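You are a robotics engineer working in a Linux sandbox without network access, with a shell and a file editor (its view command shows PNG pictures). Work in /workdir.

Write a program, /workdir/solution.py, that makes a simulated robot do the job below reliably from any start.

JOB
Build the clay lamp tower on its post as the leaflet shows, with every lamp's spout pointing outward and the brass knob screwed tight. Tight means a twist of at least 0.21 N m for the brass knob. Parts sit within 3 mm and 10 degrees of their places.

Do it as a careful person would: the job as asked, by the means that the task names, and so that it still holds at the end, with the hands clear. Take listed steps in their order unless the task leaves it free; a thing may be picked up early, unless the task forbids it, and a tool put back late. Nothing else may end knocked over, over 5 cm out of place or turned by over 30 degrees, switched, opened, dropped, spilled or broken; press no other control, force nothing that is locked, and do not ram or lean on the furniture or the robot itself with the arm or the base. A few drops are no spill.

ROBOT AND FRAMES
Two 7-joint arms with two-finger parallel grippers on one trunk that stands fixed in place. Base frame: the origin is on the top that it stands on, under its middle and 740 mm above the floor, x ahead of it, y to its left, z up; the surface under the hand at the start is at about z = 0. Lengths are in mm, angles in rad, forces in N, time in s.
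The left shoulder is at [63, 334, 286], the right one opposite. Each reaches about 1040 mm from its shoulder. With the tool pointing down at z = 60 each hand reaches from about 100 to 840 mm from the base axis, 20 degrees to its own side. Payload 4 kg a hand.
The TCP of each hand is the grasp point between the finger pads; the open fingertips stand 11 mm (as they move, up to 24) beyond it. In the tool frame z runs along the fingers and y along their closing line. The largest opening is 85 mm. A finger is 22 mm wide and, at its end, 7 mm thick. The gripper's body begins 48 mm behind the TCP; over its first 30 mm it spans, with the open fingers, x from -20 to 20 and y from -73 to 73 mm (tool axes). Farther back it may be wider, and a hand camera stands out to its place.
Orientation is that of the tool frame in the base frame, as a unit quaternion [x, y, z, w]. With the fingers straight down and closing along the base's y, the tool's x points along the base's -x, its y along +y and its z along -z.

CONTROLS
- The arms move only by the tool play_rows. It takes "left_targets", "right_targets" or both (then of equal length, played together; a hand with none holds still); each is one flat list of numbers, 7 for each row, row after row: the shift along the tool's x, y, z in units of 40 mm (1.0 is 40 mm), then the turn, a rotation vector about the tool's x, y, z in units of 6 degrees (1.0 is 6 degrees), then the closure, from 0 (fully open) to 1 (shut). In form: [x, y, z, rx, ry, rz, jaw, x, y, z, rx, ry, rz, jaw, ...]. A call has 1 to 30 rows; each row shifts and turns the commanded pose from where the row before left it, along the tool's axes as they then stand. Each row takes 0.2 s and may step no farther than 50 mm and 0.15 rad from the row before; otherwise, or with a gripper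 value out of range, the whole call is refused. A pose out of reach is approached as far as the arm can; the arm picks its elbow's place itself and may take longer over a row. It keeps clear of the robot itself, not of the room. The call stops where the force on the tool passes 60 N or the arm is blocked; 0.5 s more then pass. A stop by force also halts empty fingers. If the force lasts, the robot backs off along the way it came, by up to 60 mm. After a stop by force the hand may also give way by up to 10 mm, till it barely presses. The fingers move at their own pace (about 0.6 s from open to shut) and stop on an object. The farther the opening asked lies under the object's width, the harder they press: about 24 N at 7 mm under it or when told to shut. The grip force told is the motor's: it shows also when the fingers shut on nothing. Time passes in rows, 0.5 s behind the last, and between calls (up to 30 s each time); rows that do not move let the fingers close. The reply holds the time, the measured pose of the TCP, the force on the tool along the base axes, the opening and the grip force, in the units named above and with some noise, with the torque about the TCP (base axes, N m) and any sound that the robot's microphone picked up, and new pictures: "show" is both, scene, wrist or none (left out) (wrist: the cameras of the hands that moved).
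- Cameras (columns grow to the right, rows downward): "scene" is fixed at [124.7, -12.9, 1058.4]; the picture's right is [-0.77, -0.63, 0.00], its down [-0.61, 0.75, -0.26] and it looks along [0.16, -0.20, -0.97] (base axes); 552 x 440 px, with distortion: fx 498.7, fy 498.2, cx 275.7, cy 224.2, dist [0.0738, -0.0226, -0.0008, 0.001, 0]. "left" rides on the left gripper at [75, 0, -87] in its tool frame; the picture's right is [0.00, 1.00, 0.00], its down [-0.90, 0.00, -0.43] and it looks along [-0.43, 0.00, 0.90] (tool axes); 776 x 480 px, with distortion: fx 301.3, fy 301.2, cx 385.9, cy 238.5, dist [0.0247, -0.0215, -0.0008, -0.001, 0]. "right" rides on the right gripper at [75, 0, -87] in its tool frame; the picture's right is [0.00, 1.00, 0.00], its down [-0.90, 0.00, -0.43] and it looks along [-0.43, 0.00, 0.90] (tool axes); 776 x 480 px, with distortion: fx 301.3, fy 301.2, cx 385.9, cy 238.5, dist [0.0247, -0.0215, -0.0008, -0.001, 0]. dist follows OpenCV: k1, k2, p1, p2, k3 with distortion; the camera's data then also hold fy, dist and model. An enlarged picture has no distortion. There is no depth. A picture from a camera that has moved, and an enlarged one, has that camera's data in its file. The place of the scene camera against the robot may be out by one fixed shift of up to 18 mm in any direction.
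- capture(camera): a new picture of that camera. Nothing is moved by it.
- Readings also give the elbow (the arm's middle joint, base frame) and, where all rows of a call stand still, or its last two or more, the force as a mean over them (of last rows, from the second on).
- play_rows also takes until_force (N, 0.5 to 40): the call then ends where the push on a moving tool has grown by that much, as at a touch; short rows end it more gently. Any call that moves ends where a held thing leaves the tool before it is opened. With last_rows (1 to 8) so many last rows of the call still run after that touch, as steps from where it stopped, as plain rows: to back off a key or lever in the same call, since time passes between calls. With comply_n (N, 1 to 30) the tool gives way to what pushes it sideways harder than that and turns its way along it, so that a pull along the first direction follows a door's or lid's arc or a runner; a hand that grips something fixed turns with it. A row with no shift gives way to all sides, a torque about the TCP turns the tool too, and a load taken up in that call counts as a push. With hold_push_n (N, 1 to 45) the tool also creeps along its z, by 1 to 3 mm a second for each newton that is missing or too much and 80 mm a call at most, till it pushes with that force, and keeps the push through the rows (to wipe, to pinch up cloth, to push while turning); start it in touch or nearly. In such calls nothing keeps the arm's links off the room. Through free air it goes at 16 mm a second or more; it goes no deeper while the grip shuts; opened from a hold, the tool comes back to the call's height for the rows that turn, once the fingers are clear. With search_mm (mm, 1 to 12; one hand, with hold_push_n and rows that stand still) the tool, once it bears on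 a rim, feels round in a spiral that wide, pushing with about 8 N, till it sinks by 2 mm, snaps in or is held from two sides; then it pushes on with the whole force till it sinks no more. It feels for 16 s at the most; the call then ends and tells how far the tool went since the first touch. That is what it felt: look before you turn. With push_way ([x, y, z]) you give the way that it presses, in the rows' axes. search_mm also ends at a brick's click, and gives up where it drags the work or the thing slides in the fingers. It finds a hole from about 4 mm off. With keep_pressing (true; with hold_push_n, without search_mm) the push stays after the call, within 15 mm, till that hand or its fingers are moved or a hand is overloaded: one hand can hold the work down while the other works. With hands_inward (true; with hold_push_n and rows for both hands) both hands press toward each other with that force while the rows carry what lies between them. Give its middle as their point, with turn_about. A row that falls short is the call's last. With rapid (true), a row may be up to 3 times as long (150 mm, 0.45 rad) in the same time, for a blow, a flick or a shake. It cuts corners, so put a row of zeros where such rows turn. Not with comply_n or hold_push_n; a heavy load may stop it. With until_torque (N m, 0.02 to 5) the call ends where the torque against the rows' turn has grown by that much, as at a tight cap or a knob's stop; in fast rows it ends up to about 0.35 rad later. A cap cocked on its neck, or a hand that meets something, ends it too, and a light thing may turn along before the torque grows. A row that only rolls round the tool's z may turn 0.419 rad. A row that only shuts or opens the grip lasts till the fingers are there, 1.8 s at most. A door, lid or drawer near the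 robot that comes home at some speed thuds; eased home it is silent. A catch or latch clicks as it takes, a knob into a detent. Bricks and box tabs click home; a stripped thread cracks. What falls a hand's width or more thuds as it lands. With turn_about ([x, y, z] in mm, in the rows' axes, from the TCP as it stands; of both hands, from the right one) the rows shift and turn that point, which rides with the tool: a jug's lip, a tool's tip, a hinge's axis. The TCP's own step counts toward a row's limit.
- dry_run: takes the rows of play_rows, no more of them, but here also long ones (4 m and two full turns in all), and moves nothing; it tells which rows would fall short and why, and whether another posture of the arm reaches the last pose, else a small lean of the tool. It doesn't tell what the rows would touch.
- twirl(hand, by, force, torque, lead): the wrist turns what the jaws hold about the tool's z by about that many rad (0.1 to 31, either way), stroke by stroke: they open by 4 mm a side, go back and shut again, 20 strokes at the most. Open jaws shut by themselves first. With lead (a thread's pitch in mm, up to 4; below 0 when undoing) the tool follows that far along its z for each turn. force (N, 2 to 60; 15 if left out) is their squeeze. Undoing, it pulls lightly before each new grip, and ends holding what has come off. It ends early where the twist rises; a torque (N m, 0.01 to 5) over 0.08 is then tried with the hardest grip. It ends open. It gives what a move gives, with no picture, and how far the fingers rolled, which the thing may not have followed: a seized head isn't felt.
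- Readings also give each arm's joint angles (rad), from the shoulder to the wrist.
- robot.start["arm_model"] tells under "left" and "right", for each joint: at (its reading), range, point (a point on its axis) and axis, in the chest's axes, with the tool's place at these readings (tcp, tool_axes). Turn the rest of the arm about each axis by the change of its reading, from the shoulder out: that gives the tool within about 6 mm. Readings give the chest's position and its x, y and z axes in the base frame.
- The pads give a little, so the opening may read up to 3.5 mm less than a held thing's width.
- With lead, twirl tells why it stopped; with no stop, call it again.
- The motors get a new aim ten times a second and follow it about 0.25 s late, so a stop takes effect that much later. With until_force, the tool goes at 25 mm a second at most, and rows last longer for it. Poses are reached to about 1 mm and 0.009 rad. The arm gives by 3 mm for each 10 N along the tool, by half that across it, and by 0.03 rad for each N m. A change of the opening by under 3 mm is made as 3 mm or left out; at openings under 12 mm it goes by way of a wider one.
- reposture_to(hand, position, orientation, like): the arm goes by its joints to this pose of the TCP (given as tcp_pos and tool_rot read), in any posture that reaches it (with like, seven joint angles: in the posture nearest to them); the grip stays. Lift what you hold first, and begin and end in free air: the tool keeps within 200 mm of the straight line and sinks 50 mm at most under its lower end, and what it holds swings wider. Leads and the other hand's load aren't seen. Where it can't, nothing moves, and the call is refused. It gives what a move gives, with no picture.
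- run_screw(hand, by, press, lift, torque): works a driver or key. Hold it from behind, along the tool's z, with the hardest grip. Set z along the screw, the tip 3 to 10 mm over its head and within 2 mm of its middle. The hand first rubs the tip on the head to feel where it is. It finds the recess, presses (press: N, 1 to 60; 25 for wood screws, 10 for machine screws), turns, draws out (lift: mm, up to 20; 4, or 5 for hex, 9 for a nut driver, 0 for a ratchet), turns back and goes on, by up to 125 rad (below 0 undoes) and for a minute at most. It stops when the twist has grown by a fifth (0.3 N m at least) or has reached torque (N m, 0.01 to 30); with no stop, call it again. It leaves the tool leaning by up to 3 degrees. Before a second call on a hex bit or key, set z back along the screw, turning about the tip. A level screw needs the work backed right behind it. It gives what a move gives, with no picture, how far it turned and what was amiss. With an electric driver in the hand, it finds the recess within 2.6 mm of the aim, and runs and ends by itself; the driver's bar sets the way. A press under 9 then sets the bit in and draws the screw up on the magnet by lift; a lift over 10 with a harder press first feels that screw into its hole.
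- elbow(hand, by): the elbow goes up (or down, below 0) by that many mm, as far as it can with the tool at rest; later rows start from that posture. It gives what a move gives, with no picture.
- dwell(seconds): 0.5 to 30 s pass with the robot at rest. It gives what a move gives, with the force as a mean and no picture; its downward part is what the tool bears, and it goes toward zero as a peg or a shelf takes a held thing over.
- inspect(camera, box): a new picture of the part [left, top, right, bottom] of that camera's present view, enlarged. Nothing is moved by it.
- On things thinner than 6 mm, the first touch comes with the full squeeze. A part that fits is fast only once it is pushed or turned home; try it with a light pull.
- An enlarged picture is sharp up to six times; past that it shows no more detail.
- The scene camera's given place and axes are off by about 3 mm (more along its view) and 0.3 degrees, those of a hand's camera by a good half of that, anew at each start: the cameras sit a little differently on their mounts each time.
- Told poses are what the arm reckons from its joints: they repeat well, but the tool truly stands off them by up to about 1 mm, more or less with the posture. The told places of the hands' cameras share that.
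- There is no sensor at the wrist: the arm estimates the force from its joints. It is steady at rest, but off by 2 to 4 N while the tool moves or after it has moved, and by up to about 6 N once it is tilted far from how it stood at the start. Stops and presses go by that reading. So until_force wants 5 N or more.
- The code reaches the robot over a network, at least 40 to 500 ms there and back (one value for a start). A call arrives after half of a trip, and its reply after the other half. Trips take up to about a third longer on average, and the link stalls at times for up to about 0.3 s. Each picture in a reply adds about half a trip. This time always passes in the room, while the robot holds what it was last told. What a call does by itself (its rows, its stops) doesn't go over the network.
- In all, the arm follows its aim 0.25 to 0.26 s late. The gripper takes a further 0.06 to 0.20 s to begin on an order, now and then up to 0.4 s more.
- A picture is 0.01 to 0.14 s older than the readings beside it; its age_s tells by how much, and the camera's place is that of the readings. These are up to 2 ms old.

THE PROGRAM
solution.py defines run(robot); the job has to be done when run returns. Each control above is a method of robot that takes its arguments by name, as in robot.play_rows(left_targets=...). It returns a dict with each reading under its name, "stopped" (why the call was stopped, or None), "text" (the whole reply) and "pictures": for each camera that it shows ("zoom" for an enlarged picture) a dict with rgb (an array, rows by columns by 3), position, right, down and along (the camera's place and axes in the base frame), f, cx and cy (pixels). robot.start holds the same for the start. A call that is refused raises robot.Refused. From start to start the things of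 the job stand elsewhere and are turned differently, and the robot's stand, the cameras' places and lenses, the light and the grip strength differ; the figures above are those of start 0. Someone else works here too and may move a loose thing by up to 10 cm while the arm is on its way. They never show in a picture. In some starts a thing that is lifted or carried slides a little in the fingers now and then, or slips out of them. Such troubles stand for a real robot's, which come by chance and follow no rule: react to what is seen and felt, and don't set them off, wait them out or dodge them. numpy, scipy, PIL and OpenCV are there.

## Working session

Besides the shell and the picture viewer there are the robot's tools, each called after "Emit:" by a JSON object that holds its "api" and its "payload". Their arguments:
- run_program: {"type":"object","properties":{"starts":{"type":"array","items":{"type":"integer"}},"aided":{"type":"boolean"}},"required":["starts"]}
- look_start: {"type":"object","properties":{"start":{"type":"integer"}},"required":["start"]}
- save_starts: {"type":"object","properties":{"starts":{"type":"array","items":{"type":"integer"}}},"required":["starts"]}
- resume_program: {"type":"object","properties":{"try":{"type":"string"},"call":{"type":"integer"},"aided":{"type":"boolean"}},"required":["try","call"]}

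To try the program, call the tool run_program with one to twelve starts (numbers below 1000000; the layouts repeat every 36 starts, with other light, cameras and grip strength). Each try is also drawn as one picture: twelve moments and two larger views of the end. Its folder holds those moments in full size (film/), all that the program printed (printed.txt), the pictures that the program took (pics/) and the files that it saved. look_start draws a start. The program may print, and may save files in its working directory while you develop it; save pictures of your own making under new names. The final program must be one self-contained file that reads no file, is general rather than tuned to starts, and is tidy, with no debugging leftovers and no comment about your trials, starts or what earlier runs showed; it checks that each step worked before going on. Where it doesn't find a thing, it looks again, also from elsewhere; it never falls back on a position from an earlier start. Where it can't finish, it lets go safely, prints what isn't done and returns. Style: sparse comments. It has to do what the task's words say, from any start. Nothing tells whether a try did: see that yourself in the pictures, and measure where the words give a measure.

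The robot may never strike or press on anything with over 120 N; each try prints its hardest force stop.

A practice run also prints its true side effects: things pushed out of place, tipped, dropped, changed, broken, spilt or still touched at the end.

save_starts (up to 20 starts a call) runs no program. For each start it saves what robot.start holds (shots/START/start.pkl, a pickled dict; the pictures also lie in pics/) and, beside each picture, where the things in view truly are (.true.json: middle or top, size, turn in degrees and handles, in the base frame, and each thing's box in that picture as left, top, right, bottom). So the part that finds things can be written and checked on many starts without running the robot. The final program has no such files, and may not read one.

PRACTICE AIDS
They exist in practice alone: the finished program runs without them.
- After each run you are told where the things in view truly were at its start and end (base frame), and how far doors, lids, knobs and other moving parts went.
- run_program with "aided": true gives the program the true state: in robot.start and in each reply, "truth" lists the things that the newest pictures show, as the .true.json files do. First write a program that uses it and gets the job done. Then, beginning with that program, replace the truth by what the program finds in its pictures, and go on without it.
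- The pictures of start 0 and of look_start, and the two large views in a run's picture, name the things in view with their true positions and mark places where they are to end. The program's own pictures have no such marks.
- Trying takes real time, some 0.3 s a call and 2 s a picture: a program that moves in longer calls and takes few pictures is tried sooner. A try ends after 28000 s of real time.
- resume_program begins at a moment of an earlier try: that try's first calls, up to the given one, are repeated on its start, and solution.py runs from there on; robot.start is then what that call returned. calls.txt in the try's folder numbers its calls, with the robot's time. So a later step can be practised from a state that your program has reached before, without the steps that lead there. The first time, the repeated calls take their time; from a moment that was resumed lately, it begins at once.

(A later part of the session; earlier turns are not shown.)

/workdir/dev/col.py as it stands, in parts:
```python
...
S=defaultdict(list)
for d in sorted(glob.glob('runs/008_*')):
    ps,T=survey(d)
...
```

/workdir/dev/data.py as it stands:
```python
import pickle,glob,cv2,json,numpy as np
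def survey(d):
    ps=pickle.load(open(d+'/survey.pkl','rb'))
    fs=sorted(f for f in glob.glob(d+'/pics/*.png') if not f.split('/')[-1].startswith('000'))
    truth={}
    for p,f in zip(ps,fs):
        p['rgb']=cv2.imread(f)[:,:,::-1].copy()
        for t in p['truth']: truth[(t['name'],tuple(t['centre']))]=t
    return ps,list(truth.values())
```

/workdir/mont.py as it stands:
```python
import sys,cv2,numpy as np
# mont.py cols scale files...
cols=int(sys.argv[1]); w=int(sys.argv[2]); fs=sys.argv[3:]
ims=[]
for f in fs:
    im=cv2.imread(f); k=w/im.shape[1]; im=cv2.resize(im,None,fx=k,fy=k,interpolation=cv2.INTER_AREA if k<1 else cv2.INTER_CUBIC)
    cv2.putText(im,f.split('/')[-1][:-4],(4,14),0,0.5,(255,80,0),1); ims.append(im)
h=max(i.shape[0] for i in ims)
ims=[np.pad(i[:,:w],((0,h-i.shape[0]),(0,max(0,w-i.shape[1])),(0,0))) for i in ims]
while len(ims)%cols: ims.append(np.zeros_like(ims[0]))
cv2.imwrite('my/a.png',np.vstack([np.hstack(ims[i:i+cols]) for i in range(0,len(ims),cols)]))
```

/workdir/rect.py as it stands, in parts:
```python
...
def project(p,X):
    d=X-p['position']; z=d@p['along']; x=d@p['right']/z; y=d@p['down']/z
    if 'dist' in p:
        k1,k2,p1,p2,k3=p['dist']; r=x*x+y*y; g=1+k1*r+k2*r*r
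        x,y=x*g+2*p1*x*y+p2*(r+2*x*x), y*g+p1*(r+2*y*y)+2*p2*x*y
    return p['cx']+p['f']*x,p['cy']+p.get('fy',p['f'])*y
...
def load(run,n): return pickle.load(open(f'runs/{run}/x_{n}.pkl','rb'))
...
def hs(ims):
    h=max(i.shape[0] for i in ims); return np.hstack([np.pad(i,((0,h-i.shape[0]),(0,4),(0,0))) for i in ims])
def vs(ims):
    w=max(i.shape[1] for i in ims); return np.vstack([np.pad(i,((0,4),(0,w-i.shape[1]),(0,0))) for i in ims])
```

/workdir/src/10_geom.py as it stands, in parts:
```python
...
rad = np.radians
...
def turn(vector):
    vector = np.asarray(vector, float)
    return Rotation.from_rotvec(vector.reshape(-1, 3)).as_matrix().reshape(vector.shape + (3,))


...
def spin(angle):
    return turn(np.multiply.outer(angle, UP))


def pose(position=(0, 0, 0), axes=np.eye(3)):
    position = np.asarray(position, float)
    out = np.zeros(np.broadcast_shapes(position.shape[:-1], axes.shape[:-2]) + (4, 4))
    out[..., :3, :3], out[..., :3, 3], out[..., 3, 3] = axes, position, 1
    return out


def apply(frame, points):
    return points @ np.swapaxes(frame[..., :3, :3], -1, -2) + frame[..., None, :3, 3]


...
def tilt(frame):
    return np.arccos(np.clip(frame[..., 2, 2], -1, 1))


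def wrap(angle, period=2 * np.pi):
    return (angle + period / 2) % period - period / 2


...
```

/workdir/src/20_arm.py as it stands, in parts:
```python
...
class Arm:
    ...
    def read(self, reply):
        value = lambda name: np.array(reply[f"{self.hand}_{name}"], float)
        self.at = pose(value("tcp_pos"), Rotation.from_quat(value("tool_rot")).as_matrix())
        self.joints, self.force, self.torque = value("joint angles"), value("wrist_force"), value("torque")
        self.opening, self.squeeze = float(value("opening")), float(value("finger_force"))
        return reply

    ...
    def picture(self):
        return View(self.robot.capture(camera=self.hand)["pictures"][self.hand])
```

View /workdir/my/a.png

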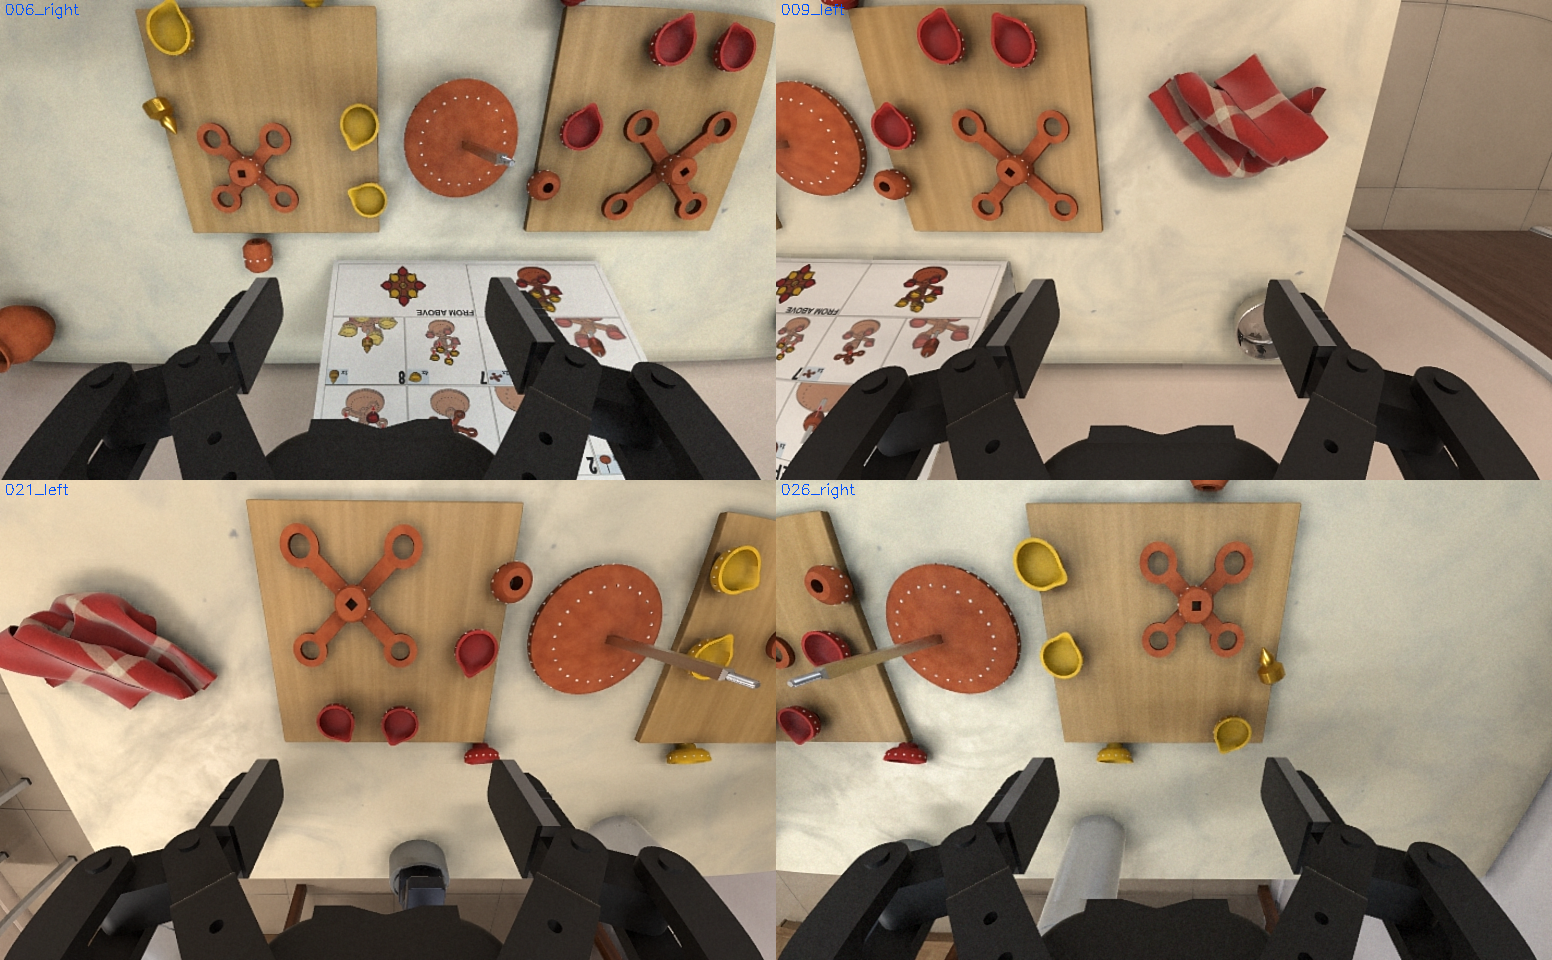

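```bash
cd /workdir && ls runs/005_start35 | tr '\n' ' '; cat > dev/tips.py <<'EOF'
import sys; sys.path[:0]=['.','dev']
import pickle,numpy as np,cv2
from rect import *
ims=[]
for s in range(0,12):
    d=pickle.load(open(f'shots/{s}/start.pkl','rb'))
    h='left' if s%2 else 'right'
    p=d['pictures'][h]; P=np.array(d[h+'_tcp_pos']); R=Ro.from_quat(d[h+'_tool_rot']).as_matrix()
    print(s,((p['position']-P)@R).round(1),(p['along']@R).round(3),(p['right']@R).round(3),p['f'],p['cx'],p['cy'],d[h+'_opening'])
    row=[]
    for sg in (-1,1):
        im=p['rgb'][:,:,::-1].copy()
        c=np.array(project(p,P+R@np.array([0,sg*45,0.]))).round().astype(int)
        k=3
        crop=cv2.resize((255*(im[c[1]-65:c[1]+35,c[0]-35:c[0]+35]/255.)**0.6).astype('u1'),None,fx=k,fy=k,interpolation=cv2.INTER_CUBIC)
        for X in ([11,42.5,11],[-11,42.5,11],[11,49.5,11],[11,42.5,-10],[-11,42.5,-10]):
            u=np.array(project(p,P+R@(np.array(X)*[1,sg,1])))
            cv2.circle(crop,tuple(((u-c+[35,65]+.5)*k).round().astype(int).tolist()),2,(0,255,0),-1)
        row.append(crop)
    ims.append(np.hstack(row))
cv2.imwrite('my/a.png',vs([hs(ims[i:i+4]) for i in range(0,12,4)]))
EOF
python3 dev/tips.py
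```

```text
calls.txt film film.png pics printed.txt solution.py x_L0.pkl x_L0.png x_S0.pkl x_S0.png x_S1.pkl x_S1.png x_g_0_cam.pkl x_g_0_cam.png x_g_0_side.pkl x_g_0_side.png x_g_40_cam.pkl x_g_40_cam.png x_g_open_cam.pkl x_g_open_cam.png x_g_open_side.pkl x_g_open_side.png x_post0.pkl x_post0.png x_post1.pkl x_post1.png x_post2.pkl x_post2.png 0 [ 74.8  -0.9 -87.5] [-0.43   0.002  0.903] [-0.     1.    -0.003] 301.3 385.9 238.5 85.1
1 [ 75.1  -0.1 -87.8] [-0.43  -0.001  0.903] [-0.001  1.     0.001] 301.3 385.9 238.5 85.1
2 [ 75.   -0.9 -87.7] [-0.43  -0.001  0.903] [-0.001  1.     0.   ] 301.3 385.9 238.5 85.1
3 [ 75.   -0.2 -87.8] [-0.43   0.     0.903] [-0.  1. -0.] 301.3 385.9 238.5 85.1
4 [ 74.7  -0.7 -87.4] [-0.43   0.002  0.903] [-0.001  1.    -0.002] 301.3 385.9 238.5 85.1
5 [ 75.6  -0.3 -88. ] [-0.429  0.001  0.904] [ 0.002  1.    -0.   ] 301.3 385.9 238.5 85.2
6 [ 73.8   0.2 -87.8] [-0.432 -0.001  0.902] [-0.     1.     0.001] 301.3 385.9 238.5 85.2
7 [ 75.6   0.  -87.9] [-0.431 -0.002  0.902] [-0.002  1.     0.001] 301.3 385.9 238.5 85.1
8 [ 74.3   0.3 -87.9] [-0.43  -0.     0.903] [0.002 1.    0.001] 301.3 385.9 238.5 85.1
9 [ 75.2  -0.2 -88. ] [-0.431 -0.     0.902] [-0.001  1.    -0.   ] 301.3 385.9 238.5 85.3
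10 [ 75.4   1.3 -87.9] [-0.43  -0.001  0.903] [0.    1.    0.001] 301.3 385.9 238.5 85.3
11 [ 74.9   0.6 -88.2] [-0.429 -0.001  0.903] [0.    1.    0.001] 301.3 385.9 238.5 85.2
```

View /workdir/my/a.png

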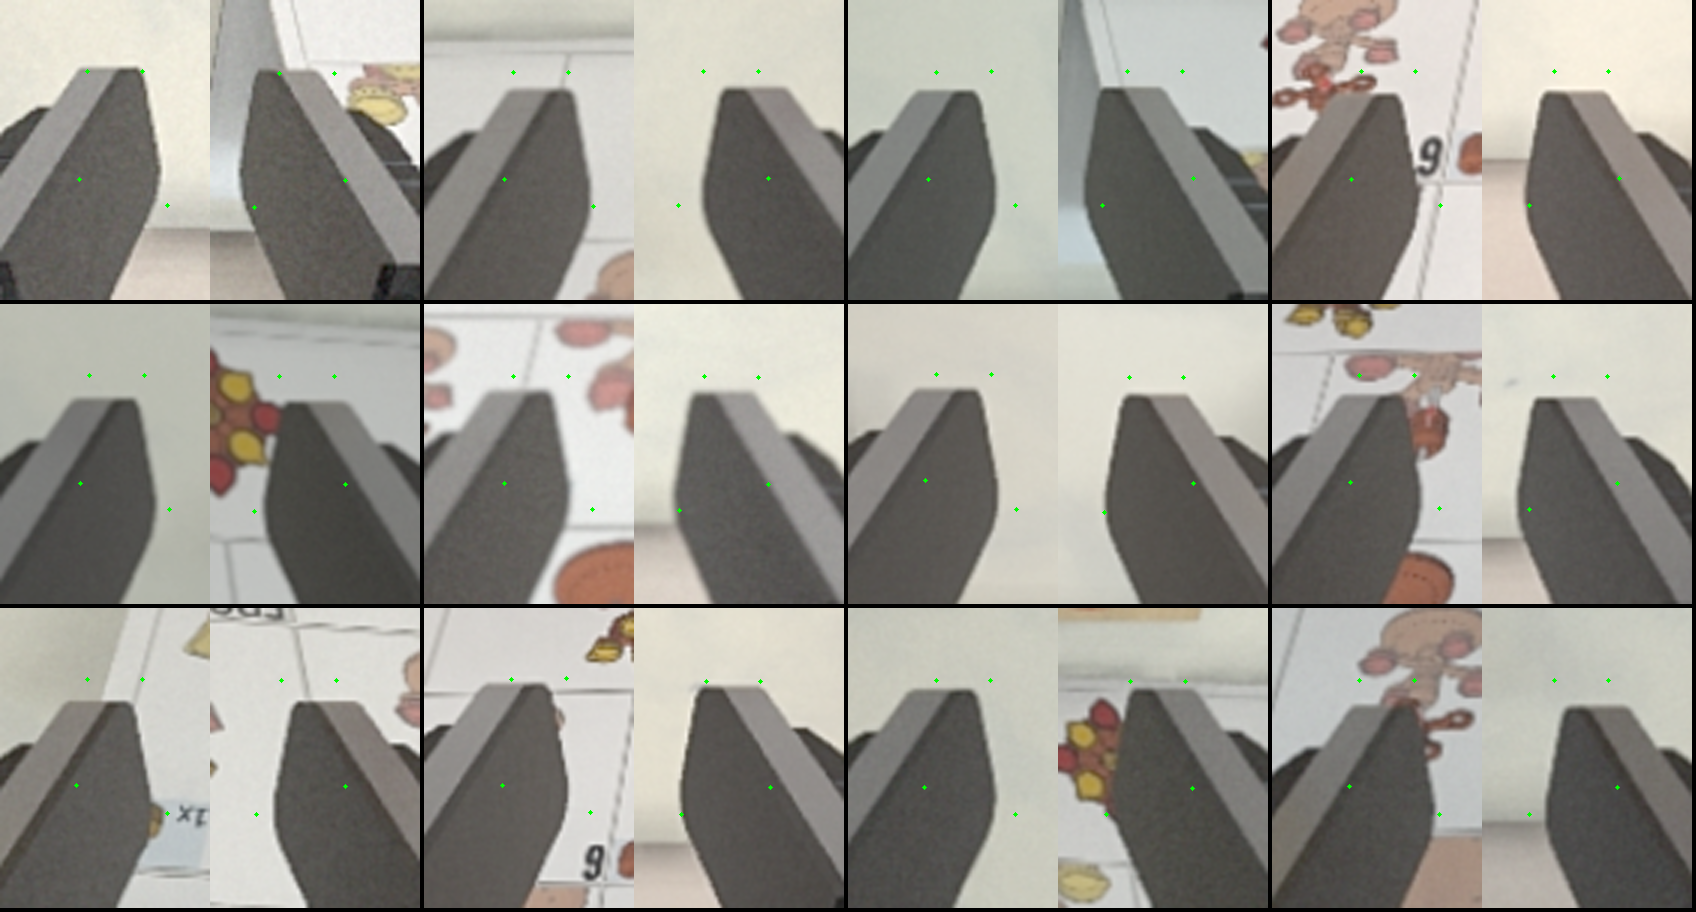

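```bash
cd /workdir && python3 mont.py 3 520 runs/005_start35/x_post0.png runs/005_start35/x_post1.png runs/005_start35/x_post2.png runs/005_start35/x_L0.png runs/006_start35/x_tall_held.png runs/006_start35/x_narrow_held.png runs/006_start35/x_lamp_held.png runs/007_start3/x_knob_held.png runs/007_start3/x_foot.png 2>&1 | tail -1; ls runs/007_start3 runs/006_start35| grep png | tr '\n' ' '
```

```text
film.png x_knob_a.png x_knob_b.png x_knob_c.png x_knob_held.png x_knob_top.png x_lamp_a.png x_lamp_b.png x_lamp_c.png x_lamp_held.png x_lamp_top.png x_narrow_a.png x_narrow_b.png x_narrow_c.png x_narrow_held.png x_narrow_top.png x_tall_a.png x_tall_b.png x_tall_c.png x_tall_held.png x_tall_top.png film.png x_foot.png x_foot_w.png x_k0.png x_k1.png x_k2.png x_k3.png x_k4.png x_knob_b.png x_knob_c.png x_knob_held.png x_knob_top.png x_short.png 
```

View /workdir/my/a.png

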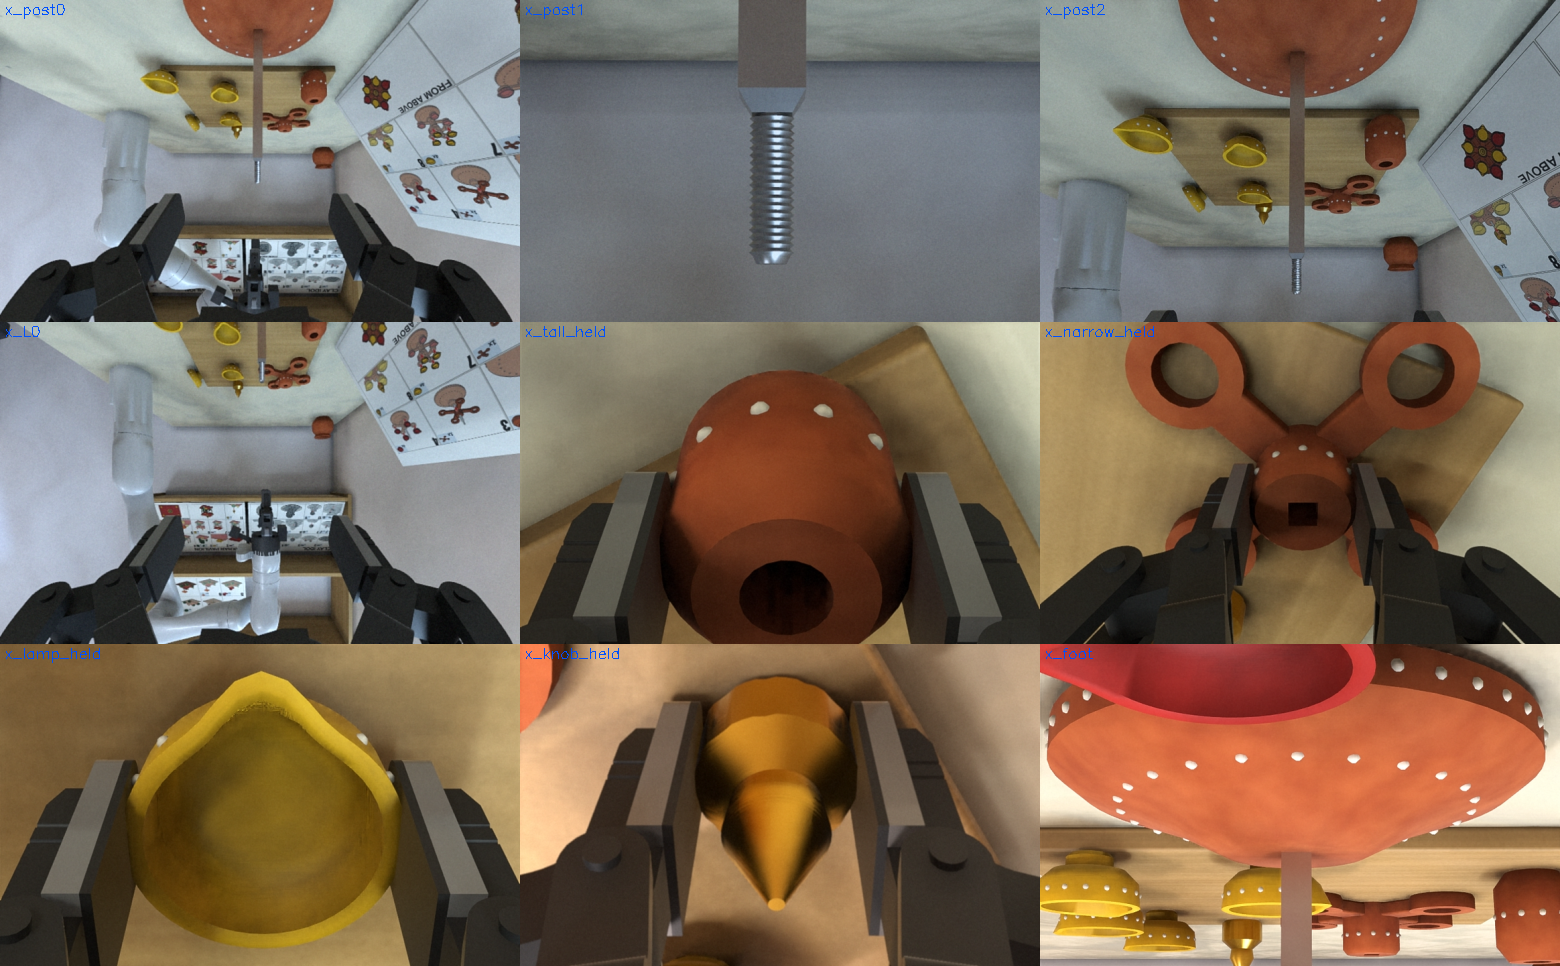

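```bash
cd /workdir && cat > src/15_parts.py <<'EOF'


# ---------------------------------------------------------------- parts

def ring_of(count):
    angle = np.arange(count) * 2 * np.pi / count
    return np.column_stack([np.cos(angle), np.sin(angle)])


def solid(*circles):
    """A convex piece: the hull of up to four level circles (z, radius[, x, y])."""
    circles = [(tuple(circle) + (0, 0))[:4] for circle in (circles * 4)[:4]]
    return np.concatenate([np.column_stack([r * ring_of(36) + [x, y], np.full(36, z)]) for z, r, x, y in circles])


class Kind:
    """A kind of part. Its frame stands under its middle; a lamp's spout points along x."""

    def __init__(self, name, colour, pieces, width=0.0, band=(0, 0), period=0.0, rests=(0,)):
        self.name, self.colour, self.pieces = name, colour, np.array(pieces)
        self.width, self.band, self.period, self.rests = width, band, period, rad(rests)
        self.height = self.pieces[..., 2].max()
        self.middle = np.array([[0, 0, self.height / 2]])


def bead(name, height):
    piece = solid((0, 13.7), (8, 20), (height - 8, 20), (height, 13.7))
    return Kind(name, "clay", [piece], 40, (8, height - 8), rests=(0, 45, 90))


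def tier(name, seats):
    hub = solid((0, 18), (29, 18), (32, 15))
    rings = [solid((0, 20, *seat), (RING_TOP, 20, *seat)) for seat in seats]
    arms = [solid(*[(z, 8, *end) for z in (0, RING_TOP) for end in (seat, -seat)]) for seat in seats[:2]]
    kind = Kind(name, "clay", [hub] + rings + arms, 36, (11, 29), np.pi / 2)
    kind.seats = seats
    return kind


def lamp(name, colour):
    pieces = [solid((7, 17), (14, 23), (25, 24)), solid((0, 9), (2.5, 11), (7, 11)),
              solid((25, 2.5, 29.5, 0), (25, 8, 15, 0), (15, 6, 15, 0))]
    return Kind(name, colour, pieces, 48, (14, 25), 2 * np.pi, rests=(0, 50, 180))


RING_TOP, PEG, STUD_TIP, POST_TOP = 9.0, 7.0, 193.0, 170.0
FOOT = Kind("foot", "clay", [solid((0, 75), (12, 75), (23, 57)), solid((23, 57), (40, 20))])
SHORT_BEAD, TALL_BEAD = bead("short bead", 28), bead("tall bead", 46)
WIDE_TIER, NARROW_TIER = tier("wide tier", 76 * ring_of(4)), tier("narrow tier", 57 * ring_of(8)[1::2])
RED_LAMP, YELLOW_LAMP = lamp("red lamp", "red"), lamp("yellow lamp", "gold")
KNOB = Kind("brass knob", "gold", [solid((0, 13), (2, 15), (15, 15), (21, 8)), solid((21, 8), (28, 9), (42, 0.8))],
            30, (2, 15), rests=(0, 90, 115))
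STEPS = [SHORT_BEAD, WIDE_TIER] + [RED_LAMP] * 4 + [TALL_BEAD, NARROW_TIER] + [YELLOW_LAMP] * 4 + [KNOB]
EOF
cat > dev/tips2.py <<'EOF'
import sys; sys.path[:0]=['.','dev']
import pickle,numpy as np,cv2,glob
from data import *
def edge(profile):
    slope=np.abs(np.diff(profile)); peak=slope[3:-3].argmax()+3
    near=np.arange(peak-3,peak+4); return (near+.5)@slope[near]**2/(slope[near]**2).sum()
def tips(p):
    K=np.array([[p['f'],0,p['cx']],[0,p['fy'],p['cy']],[0,0,1]])
    g=cv2.undistort(p['rgb'],K,np.array(p['dist'])).astype('f4').mean(2)
    out=[]
    for s in (-1,1):
        c=int(round(p['cx']+s*0.37*p['f'])); r=int(round(p['cy']+0.135*p['f']))
        v=r-16+edge(g[r-16:r+16,c-3:c+4].mean(1))
        r=int(round(v+0.11*p['f'])); c=int(round(p['cx']+s*0.322*p['f']))
        u=c-16+edge(g[r-3:r+4,c-16:c+16].mean(0))
        out+=[(u-p['cx'])/p['f'],(v-p['cy'])/p['fy']]
    return np.array(out)
A=[]
for s in range(36):
    d=pickle.load(open(f'shots/{s}/start.pkl','rb'))
    for h in ('left','right'): A.append(tips(d['pictures'][h]))
A=np.array(A); B=np.c_[(A[:,0]+A[:,2])/2,(A[:,1]+A[:,3])/2,(A[:,2]-A[:,0])/2,A[:,3]-A[:,1]]
np.set_printoptions(precision=4,suppress=True,linewidth=150)
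print(B.mean(0),np.median(B,0),B.std(0),B.min(0),B.max(0))
for d in sorted(glob.glob('runs/008_*'))[:5]:
    ps,T=survey(d)
    for h in ('left','right'):
        A=np.array([tips(p) for p in ps if p['hand']==h]); B=np.c_[(A[:,0]+A[:,2])/2,(A[:,1]+A[:,3])/2,(A[:,2]-A[:,0])/2,A[:,3]-A[:,1]]
        W=[]
        for p in ps:
            if p['hand']!=h: continue
            L=np.log(p['rgb'][:260:4,::4].reshape(-1,3)+6.); k=(np.ptp(L,axis=1)<.33)&(L[:,1]>np.log(90)); W.append(np.median(L[k]-L[k][:,1:2]*[1,0,1],0))
        print(h,B.mean(0),B.std(0),'white',np.mean(W,0),np.std(W,0))
EOF
python3 dev/tips2.py
```

```text
[-0.0024  0.1477  0.344   0.0031] [-0.0021  0.1496  0.346   0.0005] [0.0093 0.0109 0.0071 0.0189] [-0.0382  0.1226  0.3226 -0.0444] [0.0153 0.1705 0.3557 0.0675]
left [0.0038 0.1301 0.3314 0.0091] [0.0102 0.0062 0.01   0.0125] white [ 0.0819  5.2893 -0.1469] [0.0078 0.0227 0.0075]
right [-0.0068  0.1252  0.3333 -0.005 ] [0.0006 0.0039 0.0005 0.0079] white [ 0.0264  5.2878 -0.1066] [0.0017 0.0584 0.0014]
left [-0.0025  0.1705  0.3382  0.0014] [0.0001 0.0002 0.0002 0.0004] white [ 0.0125  5.2595 -0.1181] [0.0044 0.0345 0.0072]
right [ 0.0069  0.1444  0.3381 -0.0079] [0.007  0.0069 0.0076 0.0138] white [ 0.0252  5.1729 -0.1327] [0.0023 0.0279 0.0025]
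left [0.0059 0.1478 0.3471 0.0072] [0.0009 0.0046 0.001  0.0085] white [ 0.0052  5.3743 -0.0965] [0.0077 0.045  0.0052]
right [0.0059 0.1561 0.3523 0.0043] [0.0002 0.0003 0.0001 0.0006] white [ 0.0212  5.2898 -0.1096] [0.0024 0.044  0.0055]
left [-0.0037  0.1479  0.348   0.0071] [0.001  0.0075 0.0011 0.0148] white [ 0.0473  5.2632 -0.138 ] [0.0038 0.0386 0.0019]
right [ 0.0071  0.1492  0.3393 -0.0025] [0.012  0.0136 0.0121 0.0272] white [ 0.0276  5.3172 -0.1374] [0.0046 0.0667 0.0024]
left [0.0027 0.1449 0.3273 0.0175] [0.0273 0.0093 0.0155 0.0302] white [ 0.0363  5.2817 -0.1245] [0.0046 0.0213 0.0048]
right [ 0.0012  0.1613  0.346  -0.0006] [0.0005 0.0001 0.0004 0.0001] white [ 0.0123  5.1635 -0.1066] [0.0046 0.0732 0.0026]
```

```bash
cd /workdir && cat > dev/tips2.py <<'EOF'
import sys; sys.path[:0]=['.','dev']
import pickle,numpy as np,cv2,glob
from data import *
def edge(profile):
    drop=np.maximum(-np.diff(profile),0)
    peak=np.argmax(drop[3:-6]>0.45*drop.max())+3; peak+=drop[peak:peak+3].argmax()
    near=np.arange(peak-3,peak+4); return (near+.5)@drop[near]**2/(drop[near]**2).sum()
def tips(ps):
    p=ps[0]
    K=np.array([[p['f'],0,p['cx']],[0,p['fy'],p['cy']],[0,0,1]])
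    g=np.max([cv2.undistort(p['rgb'],K,np.array(p['dist'])).astype('f4').mean(2) for p in ps],0)
    out=[]
    for s in (-1,1):
        c=int(round(p['cx']+s*0.395*p['f'])); r=int(round(p['cy']+0.15*p['f']))
        v=r-16+edge(g[r-16:r+20,c-2:c+3].mean(1))
        r=int(round(v+0.11*p['f'])); c=int(round(p['cx']+s*0.345*p['f']))+s*np.arange(-16,20)
        u=c[0]+s*edge(g[r-3:r+4,c].mean(0))
        out+=[(u-p['cx'])/p['f'],(v-p['cy'])/p['fy']]
    A=np.array(out)
    return np.array([(A[0]+A[2])/2,(A[1]+A[3])/2,(A[2]-A[0])/2,A[3]-A[1]])
np.set_printoptions(precision=4,suppress=True,linewidth=150)
A=[]
for s in range(36):
    d=pickle.load(open(f'shots/{s}/start.pkl','rb'))
    for h in ('left','right'): A.append(tips([d['pictures'][h]]))
B=np.array(A); B=B[abs(B[:,3])<0.005]; print(len(B),B.mean(0),np.median(B,0),B.std(0),B.min(0),B.max(0))
C=[]
for d in sorted(glob.glob('runs/008_*')):
    ps,T=survey(d); s=int(d.split('start')[1]); st=pickle.load(open(f'shots/{s}/start.pkl','rb'))
    for h in ('left','right'):
        q=[p for p in ps if p['hand']==h]; C.append(tips(q))
        if len(C)<9: print(s,h,tips(q),tips(q[:2])-C[-1],tips(q[2:])-C[-1],tips([st['pictures'][h]])-C[-1])
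print(np.mean(C,0),np.std(C,0))
EOF
python3 dev/tips2.py
```

```text
59 [-0.0026  0.1492  0.3438  0.0001] [-0.0024  0.1504  0.3458  0.0001] [0.0085 0.0087 0.0068 0.0017] [-0.0231  0.1273  0.3252 -0.0037] [0.0149 0.1698 0.3558 0.0031]
0 left [-0.002   0.1335  0.3373  0.0019] [ 0.      0.     -0.     -0.0001] [-0.0001  0.0004 -0.0001  0.0004] [-0.0001  0.0003  0.     -0.0004]
0 right [-0.007   0.1271  0.3331 -0.0015] [ 0.  0.  0. -0.] [-0.0002  0.0006 -0.0003  0.0014] [-0.0001  0.0002 -0.0002  0.0005]
15 left [-0.0025  0.1702  0.3382  0.0013] [ 0.     -0.0002  0.      0.0006] [ 0.0001 -0.0002  0.0001 -0.0004] [ 0.0001 -0.0004 -0.0003 -0.    ]
15 right [ 0.0022  0.1483  0.3418 -0.    ] [-0.      0.     -0.      0.0005] [-0.      0.0009 -0.0001  0.0018] [-0.     -0.0007  0.0001 -0.0009]
16 left [0.0063 0.1491 0.3471 0.    ] [ 0.0005  0.0001 -0.0004 -0.0001] [-0.0001  0.0001  0.0001 -0.0001] [ 0.0002  0.0003 -0.0001 -0.    ]
16 right [ 0.0058  0.1521  0.3525 -0.0025] [ 0.0001  0.0001  0.0001 -0.0002] [ 0.0002  0.0001 -0.0001  0.0002] [ 0.0026 -0.0135  0.0022 -0.0275]
22 left [-0.003   0.1511  0.3474 -0.0009] [0. 0. 0. 0.] [-0.0003 -0.0001  0.0001  0.0001] [ 0.0001  0.     -0.      0.0004]
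22 right [0.0141 0.1501 0.3464 0.0008] [-0.0001  0.0002 -0.0001 -0.0003] [ 0.0001 -0.     -0.0001  0.    ] [-0.0026 -0.0201  0.0029  0.0405]
[-0.0007  0.1506  0.3453  0.0002] [0.0085 0.0087 0.0055 0.0017]
```

```bash
cd /workdir && cat > src/30_vision.py <<'EOF'


# ---------------------------------------------------------------- pictures

WAYS = ring_of(32).astype(np.float32)
FREE = np.array([0.01, 0.01, 0.01, 2, 2, 2])
UPRIGHT = np.array([0.01, 0.01, 0.01, 1e9, 1e9, 2])


def ramp(value, low, high):
    return np.clip((value - low) / (high - low), 0, 1)


def sample(image, pixels):
    flat = pixels.reshape(-1, pixels.shape[-2], 2).astype(np.float32)
    parts = [cv2.remap(image, flat[i:i + 30000], None, cv2.INTER_LINEAR, borderValue=(np.nan,) * 4)
             for i in range(0, len(flat), 30000)]
    return np.concatenate(parts).reshape(pixels.shape[:-1] + image.shape[2:])


class Camera:
    """A hand camera. Its white comes from the table, its place on the mount from the open fingertips."""

    def __init__(self, pictures):
        first = pictures[0]
        self.focal, self.centre = np.array([first["f"], first.get("fy", first["f"])]), np.array([first["cx"], first["cy"]])
        images = [self.straighten(picture) for picture in pictures]
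        logs = np.log(np.array(images)[:, :260:4, ::4].reshape(-1, 3) + 6)
        self.white = np.median(logs[(np.ptp(logs, axis=1) < 0.33) & (logs[:, 1] > np.log(90))], axis=0)
        (left, row_a), (right, row_b) = (self.fingertip(np.max(images, 0).mean(2), side) for side in (-1, 1))
        ahead = 123.7 * (1 - 0.688 / (right - left))
        self.offset = np.array([(left + right) / 2 * (ahead - 123.7), 17.35 - (row_a + row_b) / 2 * (116 - ahead), ahead])

    def straighten(self, picture):
        lens = np.array([[self.focal[0], 0, self.centre[0]], [0, self.focal[1], self.centre[1]], [0, 0, 1]])
        return cv2.undistort(picture["rgb"].astype(np.float32), lens, np.array(picture.get("dist", np.zeros(5))))

    def fingertip(self, grey, side):
        def edge(profile):
            drop = np.maximum(-np.diff(profile), 0)
            peak = np.argmax(drop[3:-6] > 0.45 * drop.max()) + 3
            near = peak + drop[peak:peak + 3].argmax() + np.arange(-3, 4)
            return np.average(near + 0.5, weights=drop[near] ** 2 + 1e-6)

        column, row = (self.centre + self.focal * [side * 0.395, 0.15]).round().astype(int)
        top = row - 16 + edge(grey[row - 16:row + 20, column - 2:column + 3].mean(1))
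        column, row = ([self.centre[0], top] + self.focal * [side * 0.345, 0.11]).round().astype(int)
        columns = column + side * np.arange(-16, 20)
        inner = columns[0] + side * edge(grey[row - 3:row + 4, columns].mean(0))
        return ([inner, top] - self.centre) / self.focal


class View:
    """A picture sorted by colour, with its camera's pose."""

    def __init__(self, camera, picture):
        self.camera, self.rgb = camera, camera.straighten(picture)
        axes = Rotation.from_matrix(np.column_stack([picture[name] for name in ("right", "down", "along")])).as_matrix()
        self.frame = pose(picture["position"] + axes @ camera.offset, axes)
        red, green, blue = np.moveaxis(np.log(cv2.GaussianBlur(self.rgb, (0, 0), 0.8) + 6) - camera.white, 2, 0)
        hue, depth = np.degrees(np.arctan2(green - blue, red - green)), np.hypot(red - green, green - blue)
        black = ((depth < 0.3) & (red < -0.4)) | (red < -2.1)
        black[:int(camera.centre[1]) + 14] = False
        self.hidden = cv2.dilate(cv2.morphologyEx(black.astype(np.uint8), cv2.MORPH_OPEN, np.ones((5, 5))), np.ones((3, 3))) > 0
        self.hidden[self.rgb.max(2) == 0] = True
        self.colours = {
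            "red": ramp(depth, 0.35, 0.55) * ramp(hue, 18, 10) * (hue > -50),
            "clay": ramp(depth, 0.33, 0.53) * ramp(hue, 10, 18) * ramp(hue, 48, 40),
            "gold": ramp(depth, 0.42, 0.62) * ramp(hue, 52, 62) * (hue < 110),
            "wood": (depth > 0.15) & (depth < 0.5) & (hue > 35) & (hue < 80),
            "table": (depth < 0.2) & (red > -0.9),
            "paper": (green - blue < -0.06) & (depth < 0.25) & (red > -0.6)}
        for name, share in self.colours.items():
            self.colours[name] = cv2.morphologyEx(share.astype(np.float32), cv2.MORPH_CLOSE, np.ones((3, 3)))

    def project(self, points):
        local = ((points - self.frame[:3, 3]) @ self.frame[:3, :3]).astype(np.float32)
        depth = np.maximum(local[..., 2], 1)
        return (local[..., :2] / depth[..., None] * self.camera.focal + self.camera.centre).astype(np.float32), depth

    def cover(self, things):
        mask = np.zeros(self.hidden.shape, np.uint8)
        for thing in things:
            pixels, depth = self.project(apply(thing.pose, thing.kind.pieces))
            for piece in pixels[depth.min(1) > 20]:
                cv2.fillConvexPoly(mask, cv2.convexHull(piece.round().astype(np.int32)), 1)
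        return cv2.dilate(mask, np.ones((5, 5))) > 0

    def showing(self, colour, without=()):
        """The share of that colour in each pixel; unknown where the hand or the given things are."""
        return np.where(self.hidden | self.cover(without), np.float32(np.nan), self.colours[colour])

    def outline(self, kind, poses):
        """For each pose, piece and way in the picture: the outermost point, and whether no other piece covers it."""
        points = apply(poses[:, None], kind.pieces)
        extent = self.project(points)[0] @ WAYS.T
        rim = np.take_along_axis(points, extent.argmax(2)[..., None], 2)
        beyond = (self.project(rim)[0] + 2.5 * WAYS) @ WAYS.T
        return rim, ~(beyond[:, :, :, None] <= extent.max(2)[:, None, None]).all(-1).any(-1)

    def gaps(self, kind, poses, shown, reach):
        """How far (mm) the colour's edge lies outside the outline, with the points and their outward ways."""
        rim, bare = self.outline(kind, poses)
        pixels, depth = self.project(rim)
        scale = depth / self.camera.focal[0]
        steps = np.maximum(reach / scale, 2.5)[..., None] * np.linspace(-1, 1, 16, dtype=np.float32)
        share = sample(shown, pixels[..., None, :] + steps[..., None] * WAYS[:, None])
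        index = np.cumsum(np.nan_to_num(share - 0.5) - 1e-4, -1).argmax(-1)[..., None]
        inner, outer = (np.take_along_axis(share, np.minimum(index + i, 15), -1)[..., 0] for i in (0, 1))
        found = np.take_along_axis(steps, index, -1)[..., 0]
        found += (steps[..., 1] - steps[..., 0]) * np.clip((inner - 0.5) / np.maximum(inner - outer, 0.01), 0, 1)
        valid = bare & np.isfinite(found + share[..., 7] + share[..., 8])
        normal = WAYS @ self.frame[:3, :2].T - (((pixels - self.camera.centre) / self.camera.focal) * WAYS).sum(-1)[..., None] * self.frame[:3, 2]
        stretch = np.linalg.norm(normal, axis=-1)
        flat = lambda a: a.reshape((len(poses), -1) + a.shape[3:])
        return [flat(a) for a in (np.where(valid, found * scale / stretch, 0), valid, rim, normal / stretch[..., None], scale)]


def fit(kind, poses, sights, stiffness=FREE, reaches=(12, 10, 8, 6, 4, 3), axes=np.eye(3)):
    """Moves a batch of poses until their outlines lie on the edges seen; `stiffness` holds them along `axes`.

    Gives the poses, their mean misfit in mm and how many outline points were seen."""
    poses, moved = np.array(poses).reshape(-1, 4, 4), 0
    basis = np.kron(np.eye(2), axes)
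    hold = basis @ np.diag(stiffness) @ basis.T
    for reach in reaches:
        gap, valid, rim, normal, scale = (np.concatenate(a, 1) for a in zip(*[view.gaps(kind, poses, shown, reach) for view, shown in sights]))
        middle = apply(poses, kind.middle)
        slope = np.concatenate([normal, np.cross(rim - middle, normal)], -1)
        weight = valid / (1 + (3 * gap / reach) ** 2) / (0.3 + scale ** 2)
        weighted = np.swapaxes(slope * weight[..., None], 1, 2)
        step = np.linalg.solve(weighted @ slope + hold, weighted @ gap[..., None] - hold @ (moved + np.zeros((len(poses), 6, 1))))
        moved, step = moved + step, step[..., 0]
        poses[:, :3, :3] = turn(step[:, 3:]) @ poses[:, :3, :3]
        poses[:, :3, 3] = middle[:, 0] + step[:, :3] - poses[:, :3, :3] @ kind.middle[0]
    left = np.minimum(np.abs(gap - (slope @ step[..., None])[..., 0]) + 3 * (np.abs(gap) > 0.9 * np.maximum(reach, 2.5 * scale)), 3)
    weight = valid / (0.3 + scale ** 2)
    return poses, ((left * weight).sum(1) + 3) / (weight.sum(1) + 1), valid.sum(1)


def spun(kind, poses, sights, **options):
    """Tries the poses turned about the part's own axis and keeps the best."""
    turns = np.linspace(0, kind.period, max(1, round(kind.period / rad(20))), endpoint=False)
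    poses, misfit, seen = fit(kind, poses[:, None] @ pose(axes=spin(turns)), sights, **options)
    return poses[misfit.argmin()], misfit.min(), seen[misfit.argmin()]


def locate(kind, spot, sights):
    """The best-fitting way for the part to rest near a spot (x, y, heading)."""
    best = None
    for lean in kind.rests:
        bearings = np.arange(12) * np.pi / 6 if 0 < lean < np.pi else spot[2:]
        axes = spin(bearings) @ turn([0, lean, 0])
        poses = pose([*spot[:2], 8 + kind.height / 2] - axes @ kind.middle[0], axes)
        poses, misfit, _ = fit(kind, poses, sights, stiffness=FREE * [1, 1, 1, 200, 200, 200], reaches=(14, 12, 8, 6))
        found = spun(kind, poses[misfit.argsort()[:2]], sights, reaches=(8, 6, 4, 4, 3, 3))
        if best is None or found[1] < best[1] - 0.03:
            best = found
    return best
EOF
cat > dev/vt1.py <<'EOF'
import sys,time; sys.path[:0]=['.','dev']
from data import *
for f in ('10_geom','15_parts','30_vision'): exec(open(f'src/{f}.py').read())
np.set_printoptions(precision=1,suppress=True,linewidth=170)
KN={'lamp tower foot':FOOT,'short bead':SHORT_BEAD,'tall bead':TALL_BEAD,'wide tier':WIDE_TIER,'narrow tier':NARROW_TIER,'red oil lamp':RED_LAMP,'yellow oil lamp':YELLOW_LAMP,'brass knob':KNOB}
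def views_of(d):
    ps,T=survey(d)
    cams={h:Camera([p for p in ps if p['hand']==h]) for h in ('left','right')}
    return [View(cams[p['hand']],p) for p in ps],T,cams
def mid(kind,P):
    c=kind.middle[0]+([4,0,0] if 'lamp' in kind.name else 0)
    if kind is FOOT: c=np.array([0,0,96.5])
    return P[:3,:3]@c+P[:3,3]
if __name__=='__main__':
  for d in sorted(glob.glob('runs/008_*'))[int(sys.argv[1]):int(sys.argv[2])]:
    V,T,cams=views_of(d); print(d,[c.offset for c in cams.values()])
    for t in T:
        if t['name'] not in KN: continue
        k=KN[t['name']]; t0=time.time()
        S=[(v,v.showing(k.colour)) for v in V if np.linalg.norm(v.frame[:2,3]-t['centre'][:2])<330]
        P,m,n=locate(k,np.array([t['centre'][0]+3,t['centre'][1]-3,rad(t['yaw'])+.05]),S)
        yaw=np.degrees(np.arctan2(P[1,0],P[0,0]))+(90 if 'lamp' in k.name else 0)
        print(f"  {k.name:12s} v{len(S)} n{n:4d} m{m:.2f} err",mid(k,P)-t['centre'],f"z{P[2,3]:.1f} tilt {np.degrees(tilt(P)):.1f}/{t['tilt']} yaw {wrap(yaw-t['yaw'],np.degrees(k.period) or 1e-3):.1f} {time.time()-t0:.1f}s")
EOF
python3 dev/vt1.py 0 3
```

```text
runs/008_start0 [array([ 0.3,  1.5, -2.5]), array([ 0.9,  2.1, -4. ])]
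  foot         v6 n 173 m1.15 err [ 0.2 -2.   1.6] z2.1 tilt 1.3/0 yaw 0.0 0.0s
  short bead   v4 n 128 m0.86 err [-0.4  0.8  1. ] z16.6 tilt 42.4/0 yaw -0.0 0.0s
  wide tier    v4 n 473 m0.74 err [0.1 0.2 0.7] z12.7 tilt 0.0/0 yaw -0.2 0.0s
  red lamp     v4 n  98 m0.73 err [ 3.7 -3.3  4.8] z8.5 tilt 57.5/49 yaw 130.4 0.3s
  red lamp     v4 n 148 m0.87 err [-1.3 -1.  17.5] z54.8 tilt 167.3/0 yaw 9.0 0.3s
  red lamp     v4 n 131 m0.90 err [0.5 0.7 0.5] z13.7 tilt 9.8/0 yaw -2.8 0.3s
  red lamp     v4 n 167 m0.78 err [0.5 0.5 0.1] z12.7 tilt 2.7/0 yaw -3.4 0.3s
  tall bead    v4 n 105 m0.81 err [ 2.7 -0.1 -4.6] z7.0 tilt 68.7/90 yaw -0.0 0.0s
  narrow tier  v4 n 506 m0.49 err [ 0.3 -0.5 -0.9] z11.1 tilt 0.4/0 yaw 0.1 0.0s
  yellow lamp  v4 n  86 m0.86 err [2.3 3.9 0.5] z4.8 tilt 49.2/50 yaw -172.5 0.3s
  yellow lamp  v5 n 172 m0.75 err [-0.5 -1.1 -1.4] z11.1 tilt 2.4/0 yaw 3.3 0.3s
  yellow lamp  v5 n 170 m0.71 err [ 0.2  0.  -2.5] z10.1 tilt 1.2/0 yaw -1.4 0.3s
  yellow lamp  v4 n 116 m0.91 err [-0.  -1.6 -3. ] z9.7 tilt 3.9/0 yaw 3.3 0.5s
  brass knob   v4 n 184 m0.81 err [-0.2 -1.2 -4.8] z20.0 tilt 83.9/90 yaw 0.0 0.1s
runs/008_start15 [array([ 0.3, -2.8, -2.1]), array([-0.3,  0. , -0.8])]
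  foot         v7 n 171 m1.65 err [-3.6 -3.3  2.1] z2.7 tilt 2.5/0 yaw -0.0 0.0s
  short bead   v6 n  96 m1.27 err [ 3.3 -1.9 -6.5] z3.0 tilt 71.0/180 yaw -0.0 0.1s
  wide tier    v4 n 456 m0.46 err [ 0.6 -0.4  0.6] z12.6 tilt 0.4/0 yaw 0.1 0.0s
  red lamp     v5 n 129 m0.61 err [2.  0.7 2.9] z16.1 tilt 10.2/0 yaw 0.8 0.3s
  red lamp     v4 n 127 m0.57 err [2.9 0.1 2.2] z15.6 tilt 12.4/0 yaw 0.2 0.3s
  red lamp     v4 n 126 m0.71 err [ 2.6 -1.4  2.9] z16.7 tilt 14.6/0 yaw -4.0 0.3s
  red lamp     v5 n 169 m0.61 err [ 3.  -0.4  1. ] z14.9 tilt 15.2/0 yaw 1.6 0.3s
  tall bead    v6 n 160 m0.81 err [-0.9 -0.2 -1.7] z10.3 tilt 3.0/0 yaw -0.0 0.1s
  narrow tier  v4 n 410 m0.84 err [-1.  -0.6 -0.1] z11.9 tilt 1.6/0 yaw -0.1 0.0s
  yellow lamp  v5 n 114 m0.82 err [-0.8 -1.2 -3. ] z9.5 tilt 4.6/0 yaw 3.6 0.3s
  yellow lamp  v4 n 128 m1.13 err [ 0.7  2.  21.6] z58.8 tilt 168.9/0 yaw -8.6 0.3s
  yellow lamp  v4 n  99 m0.62 err [-0.6 -1.9 -3.4] z9.2 tilt 1.2/0 yaw -0.3 0.3s
  yellow lamp  v5 n 172 m0.95 err [-1.9 -1.4  1.4] z13.9 tilt 0.8/0 yaw 1.6 0.4s
  brass knob   v4 n 104 m0.79 err [ -4.2  -4.7 -12. ] z15.9 tilt 92.5/90 yaw 0.0 0.1s
runs/008_start16 [array([-0.8,  0.2,  1.1]), array([-0.7,  0.2,  3. ])]
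  foot         v7 n 187 m1.40 err [-5.   4.9  1.5] z2.2 tilt 3.6/0 yaw -0.0 0.0s
  short bead   v5 n 128 m0.80 err [0.7 0.4 0.2] z15.7 tilt 41.3/0 yaw 0.0 0.1s
  wide tier    v4 n 489 m0.55 err [ 0.   1.  -1.9] z10.1 tilt 0.5/0 yaw 0.1 0.0s
  red lamp     v5 n 102 m0.64 err [-3.2 -2.5 -5.6] z1.5 tilt 48.9/46 yaw -31.6 0.3s
  red lamp     v4 n 107 m0.77 err [ 2.5 -3.4  2.1] z5.4 tilt 53.2/49 yaw 130.0 0.3s
  red lamp     v4 n  98 m0.84 err [-0.5  0.2 -3.9] z8.7 tilt 10.1/0 yaw -1.1 0.3s
  red lamp     v5 n 169 m0.69 err [ 0.2  1.2 -0.9] z11.8 tilt 6.5/0 yaw -2.3 0.3s
  tall bead    v5 n 128 m0.79 err [ 0.9  1.8 -4.7] z7.3 tilt 4.4/0 yaw 0.0 0.1s
  narrow tier  v4 n 465 m0.85 err [ 1.8 -0.7 -2.6] z9.4 tilt 2.1/0 yaw 0.4 0.0s
  yellow lamp  v5 n 144 m1.12 err [-0.1 -0.4  1.6] z14.0 tilt 3.4/0 yaw -4.0 0.3s
  yellow lamp  v4 n 127 m1.06 err [ 1.3 -1.8 -0.5] z12.6 tilt 9.0/0 yaw -3.2 0.3s
  yellow lamp  v4 n 141 m1.22 err [4.1 5.8 1.9] z14.3 tilt 6.1/0 yaw -124.1 0.3s
  yellow lamp  v4 n 172 m1.13 err [-0.4  1.1  1.1] z13.8 tilt 5.3/0 yaw 0.3 0.3s
  brass knob   v4 n 136 m1.32 err [-1.8 -2.7 -6.5] z15.1 tilt 75.1/90 yaw 0.0 0.1s
```

```bash
cd /workdir && cat > dev/viz.py <<'EOF'
import cv2,numpy as np
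def overlay(G,v,kind,P,shown=None,size=260,reach=3,half=None):
    shown=v.showing(kind.colour) if shown is None else shown
    gap,valid,rim,normal,scale=[a[0] for a in v.gaps(kind,P[None],shown,reach)]
    px,_=v.project(rim); c=(px.min(0)+px.max(0))/2; h=half or np.ptp(px,axis=0).max()/2+7; k=size/2/h
    M=np.array([[k,0,size/2-k*c[0]],[0,k,size/2-k*c[1]]])
    im=cv2.warpAffine(np.clip(v.rgb[:,:,::-1],0,255).astype('u1'),M,(size,size),flags=cv2.INTER_CUBIC)
    e,_=v.project(rim+normal*gap[:,None])
    for a,b,ok in zip((px-c)*k+size/2,(e-c)*k+size/2,valid):
        if ok:
            cv2.line(im,tuple(np.round(a).astype(int).tolist()),tuple(np.round(b).astype(int).tolist()),(255,0,0),1)
            cv2.circle(im,tuple(np.round(a).astype(int).tolist()),1,(0,255,0),-1)
    return im
def sheet(rows,name='my/a.png'):
    from rect import hs,vs
    cv2.imwrite(name,vs([hs(r) for r in rows if r]))
EOF
cat > dev/vt2.py <<'EOF'
import sys; sys.path[:0]=['.','dev']
from vt1 import *; from viz import *
V,T,cams=views_of('runs/008_start16'); rows=[]
for t in [T[i] for i in range(len(T)) if T[i]['name'] in KN and i%1==0]:
    k=KN[t['name']]
    if k in(WIDE_TIER,TALL_BEAD): continue
    S=[(v,v.showing(k.colour)) for v in V if np.linalg.norm(v.frame[:2,3]-t['centre'][:2])<330]
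    P,m,n=locate(k,np.array([t['centre'][0]+3,t['centre'][1]-3,rad(t['yaw'])+.05]),S)
    rows.append([overlay(0,v,k,P,s,200) for v,s in S[:4]])
rows=[rows[i]+rows[i+1] for i in range(0,len(rows)-1,2)]
sheet(rows)
EOF
python3 dev/vt2.py
```

```text
(no output)
```

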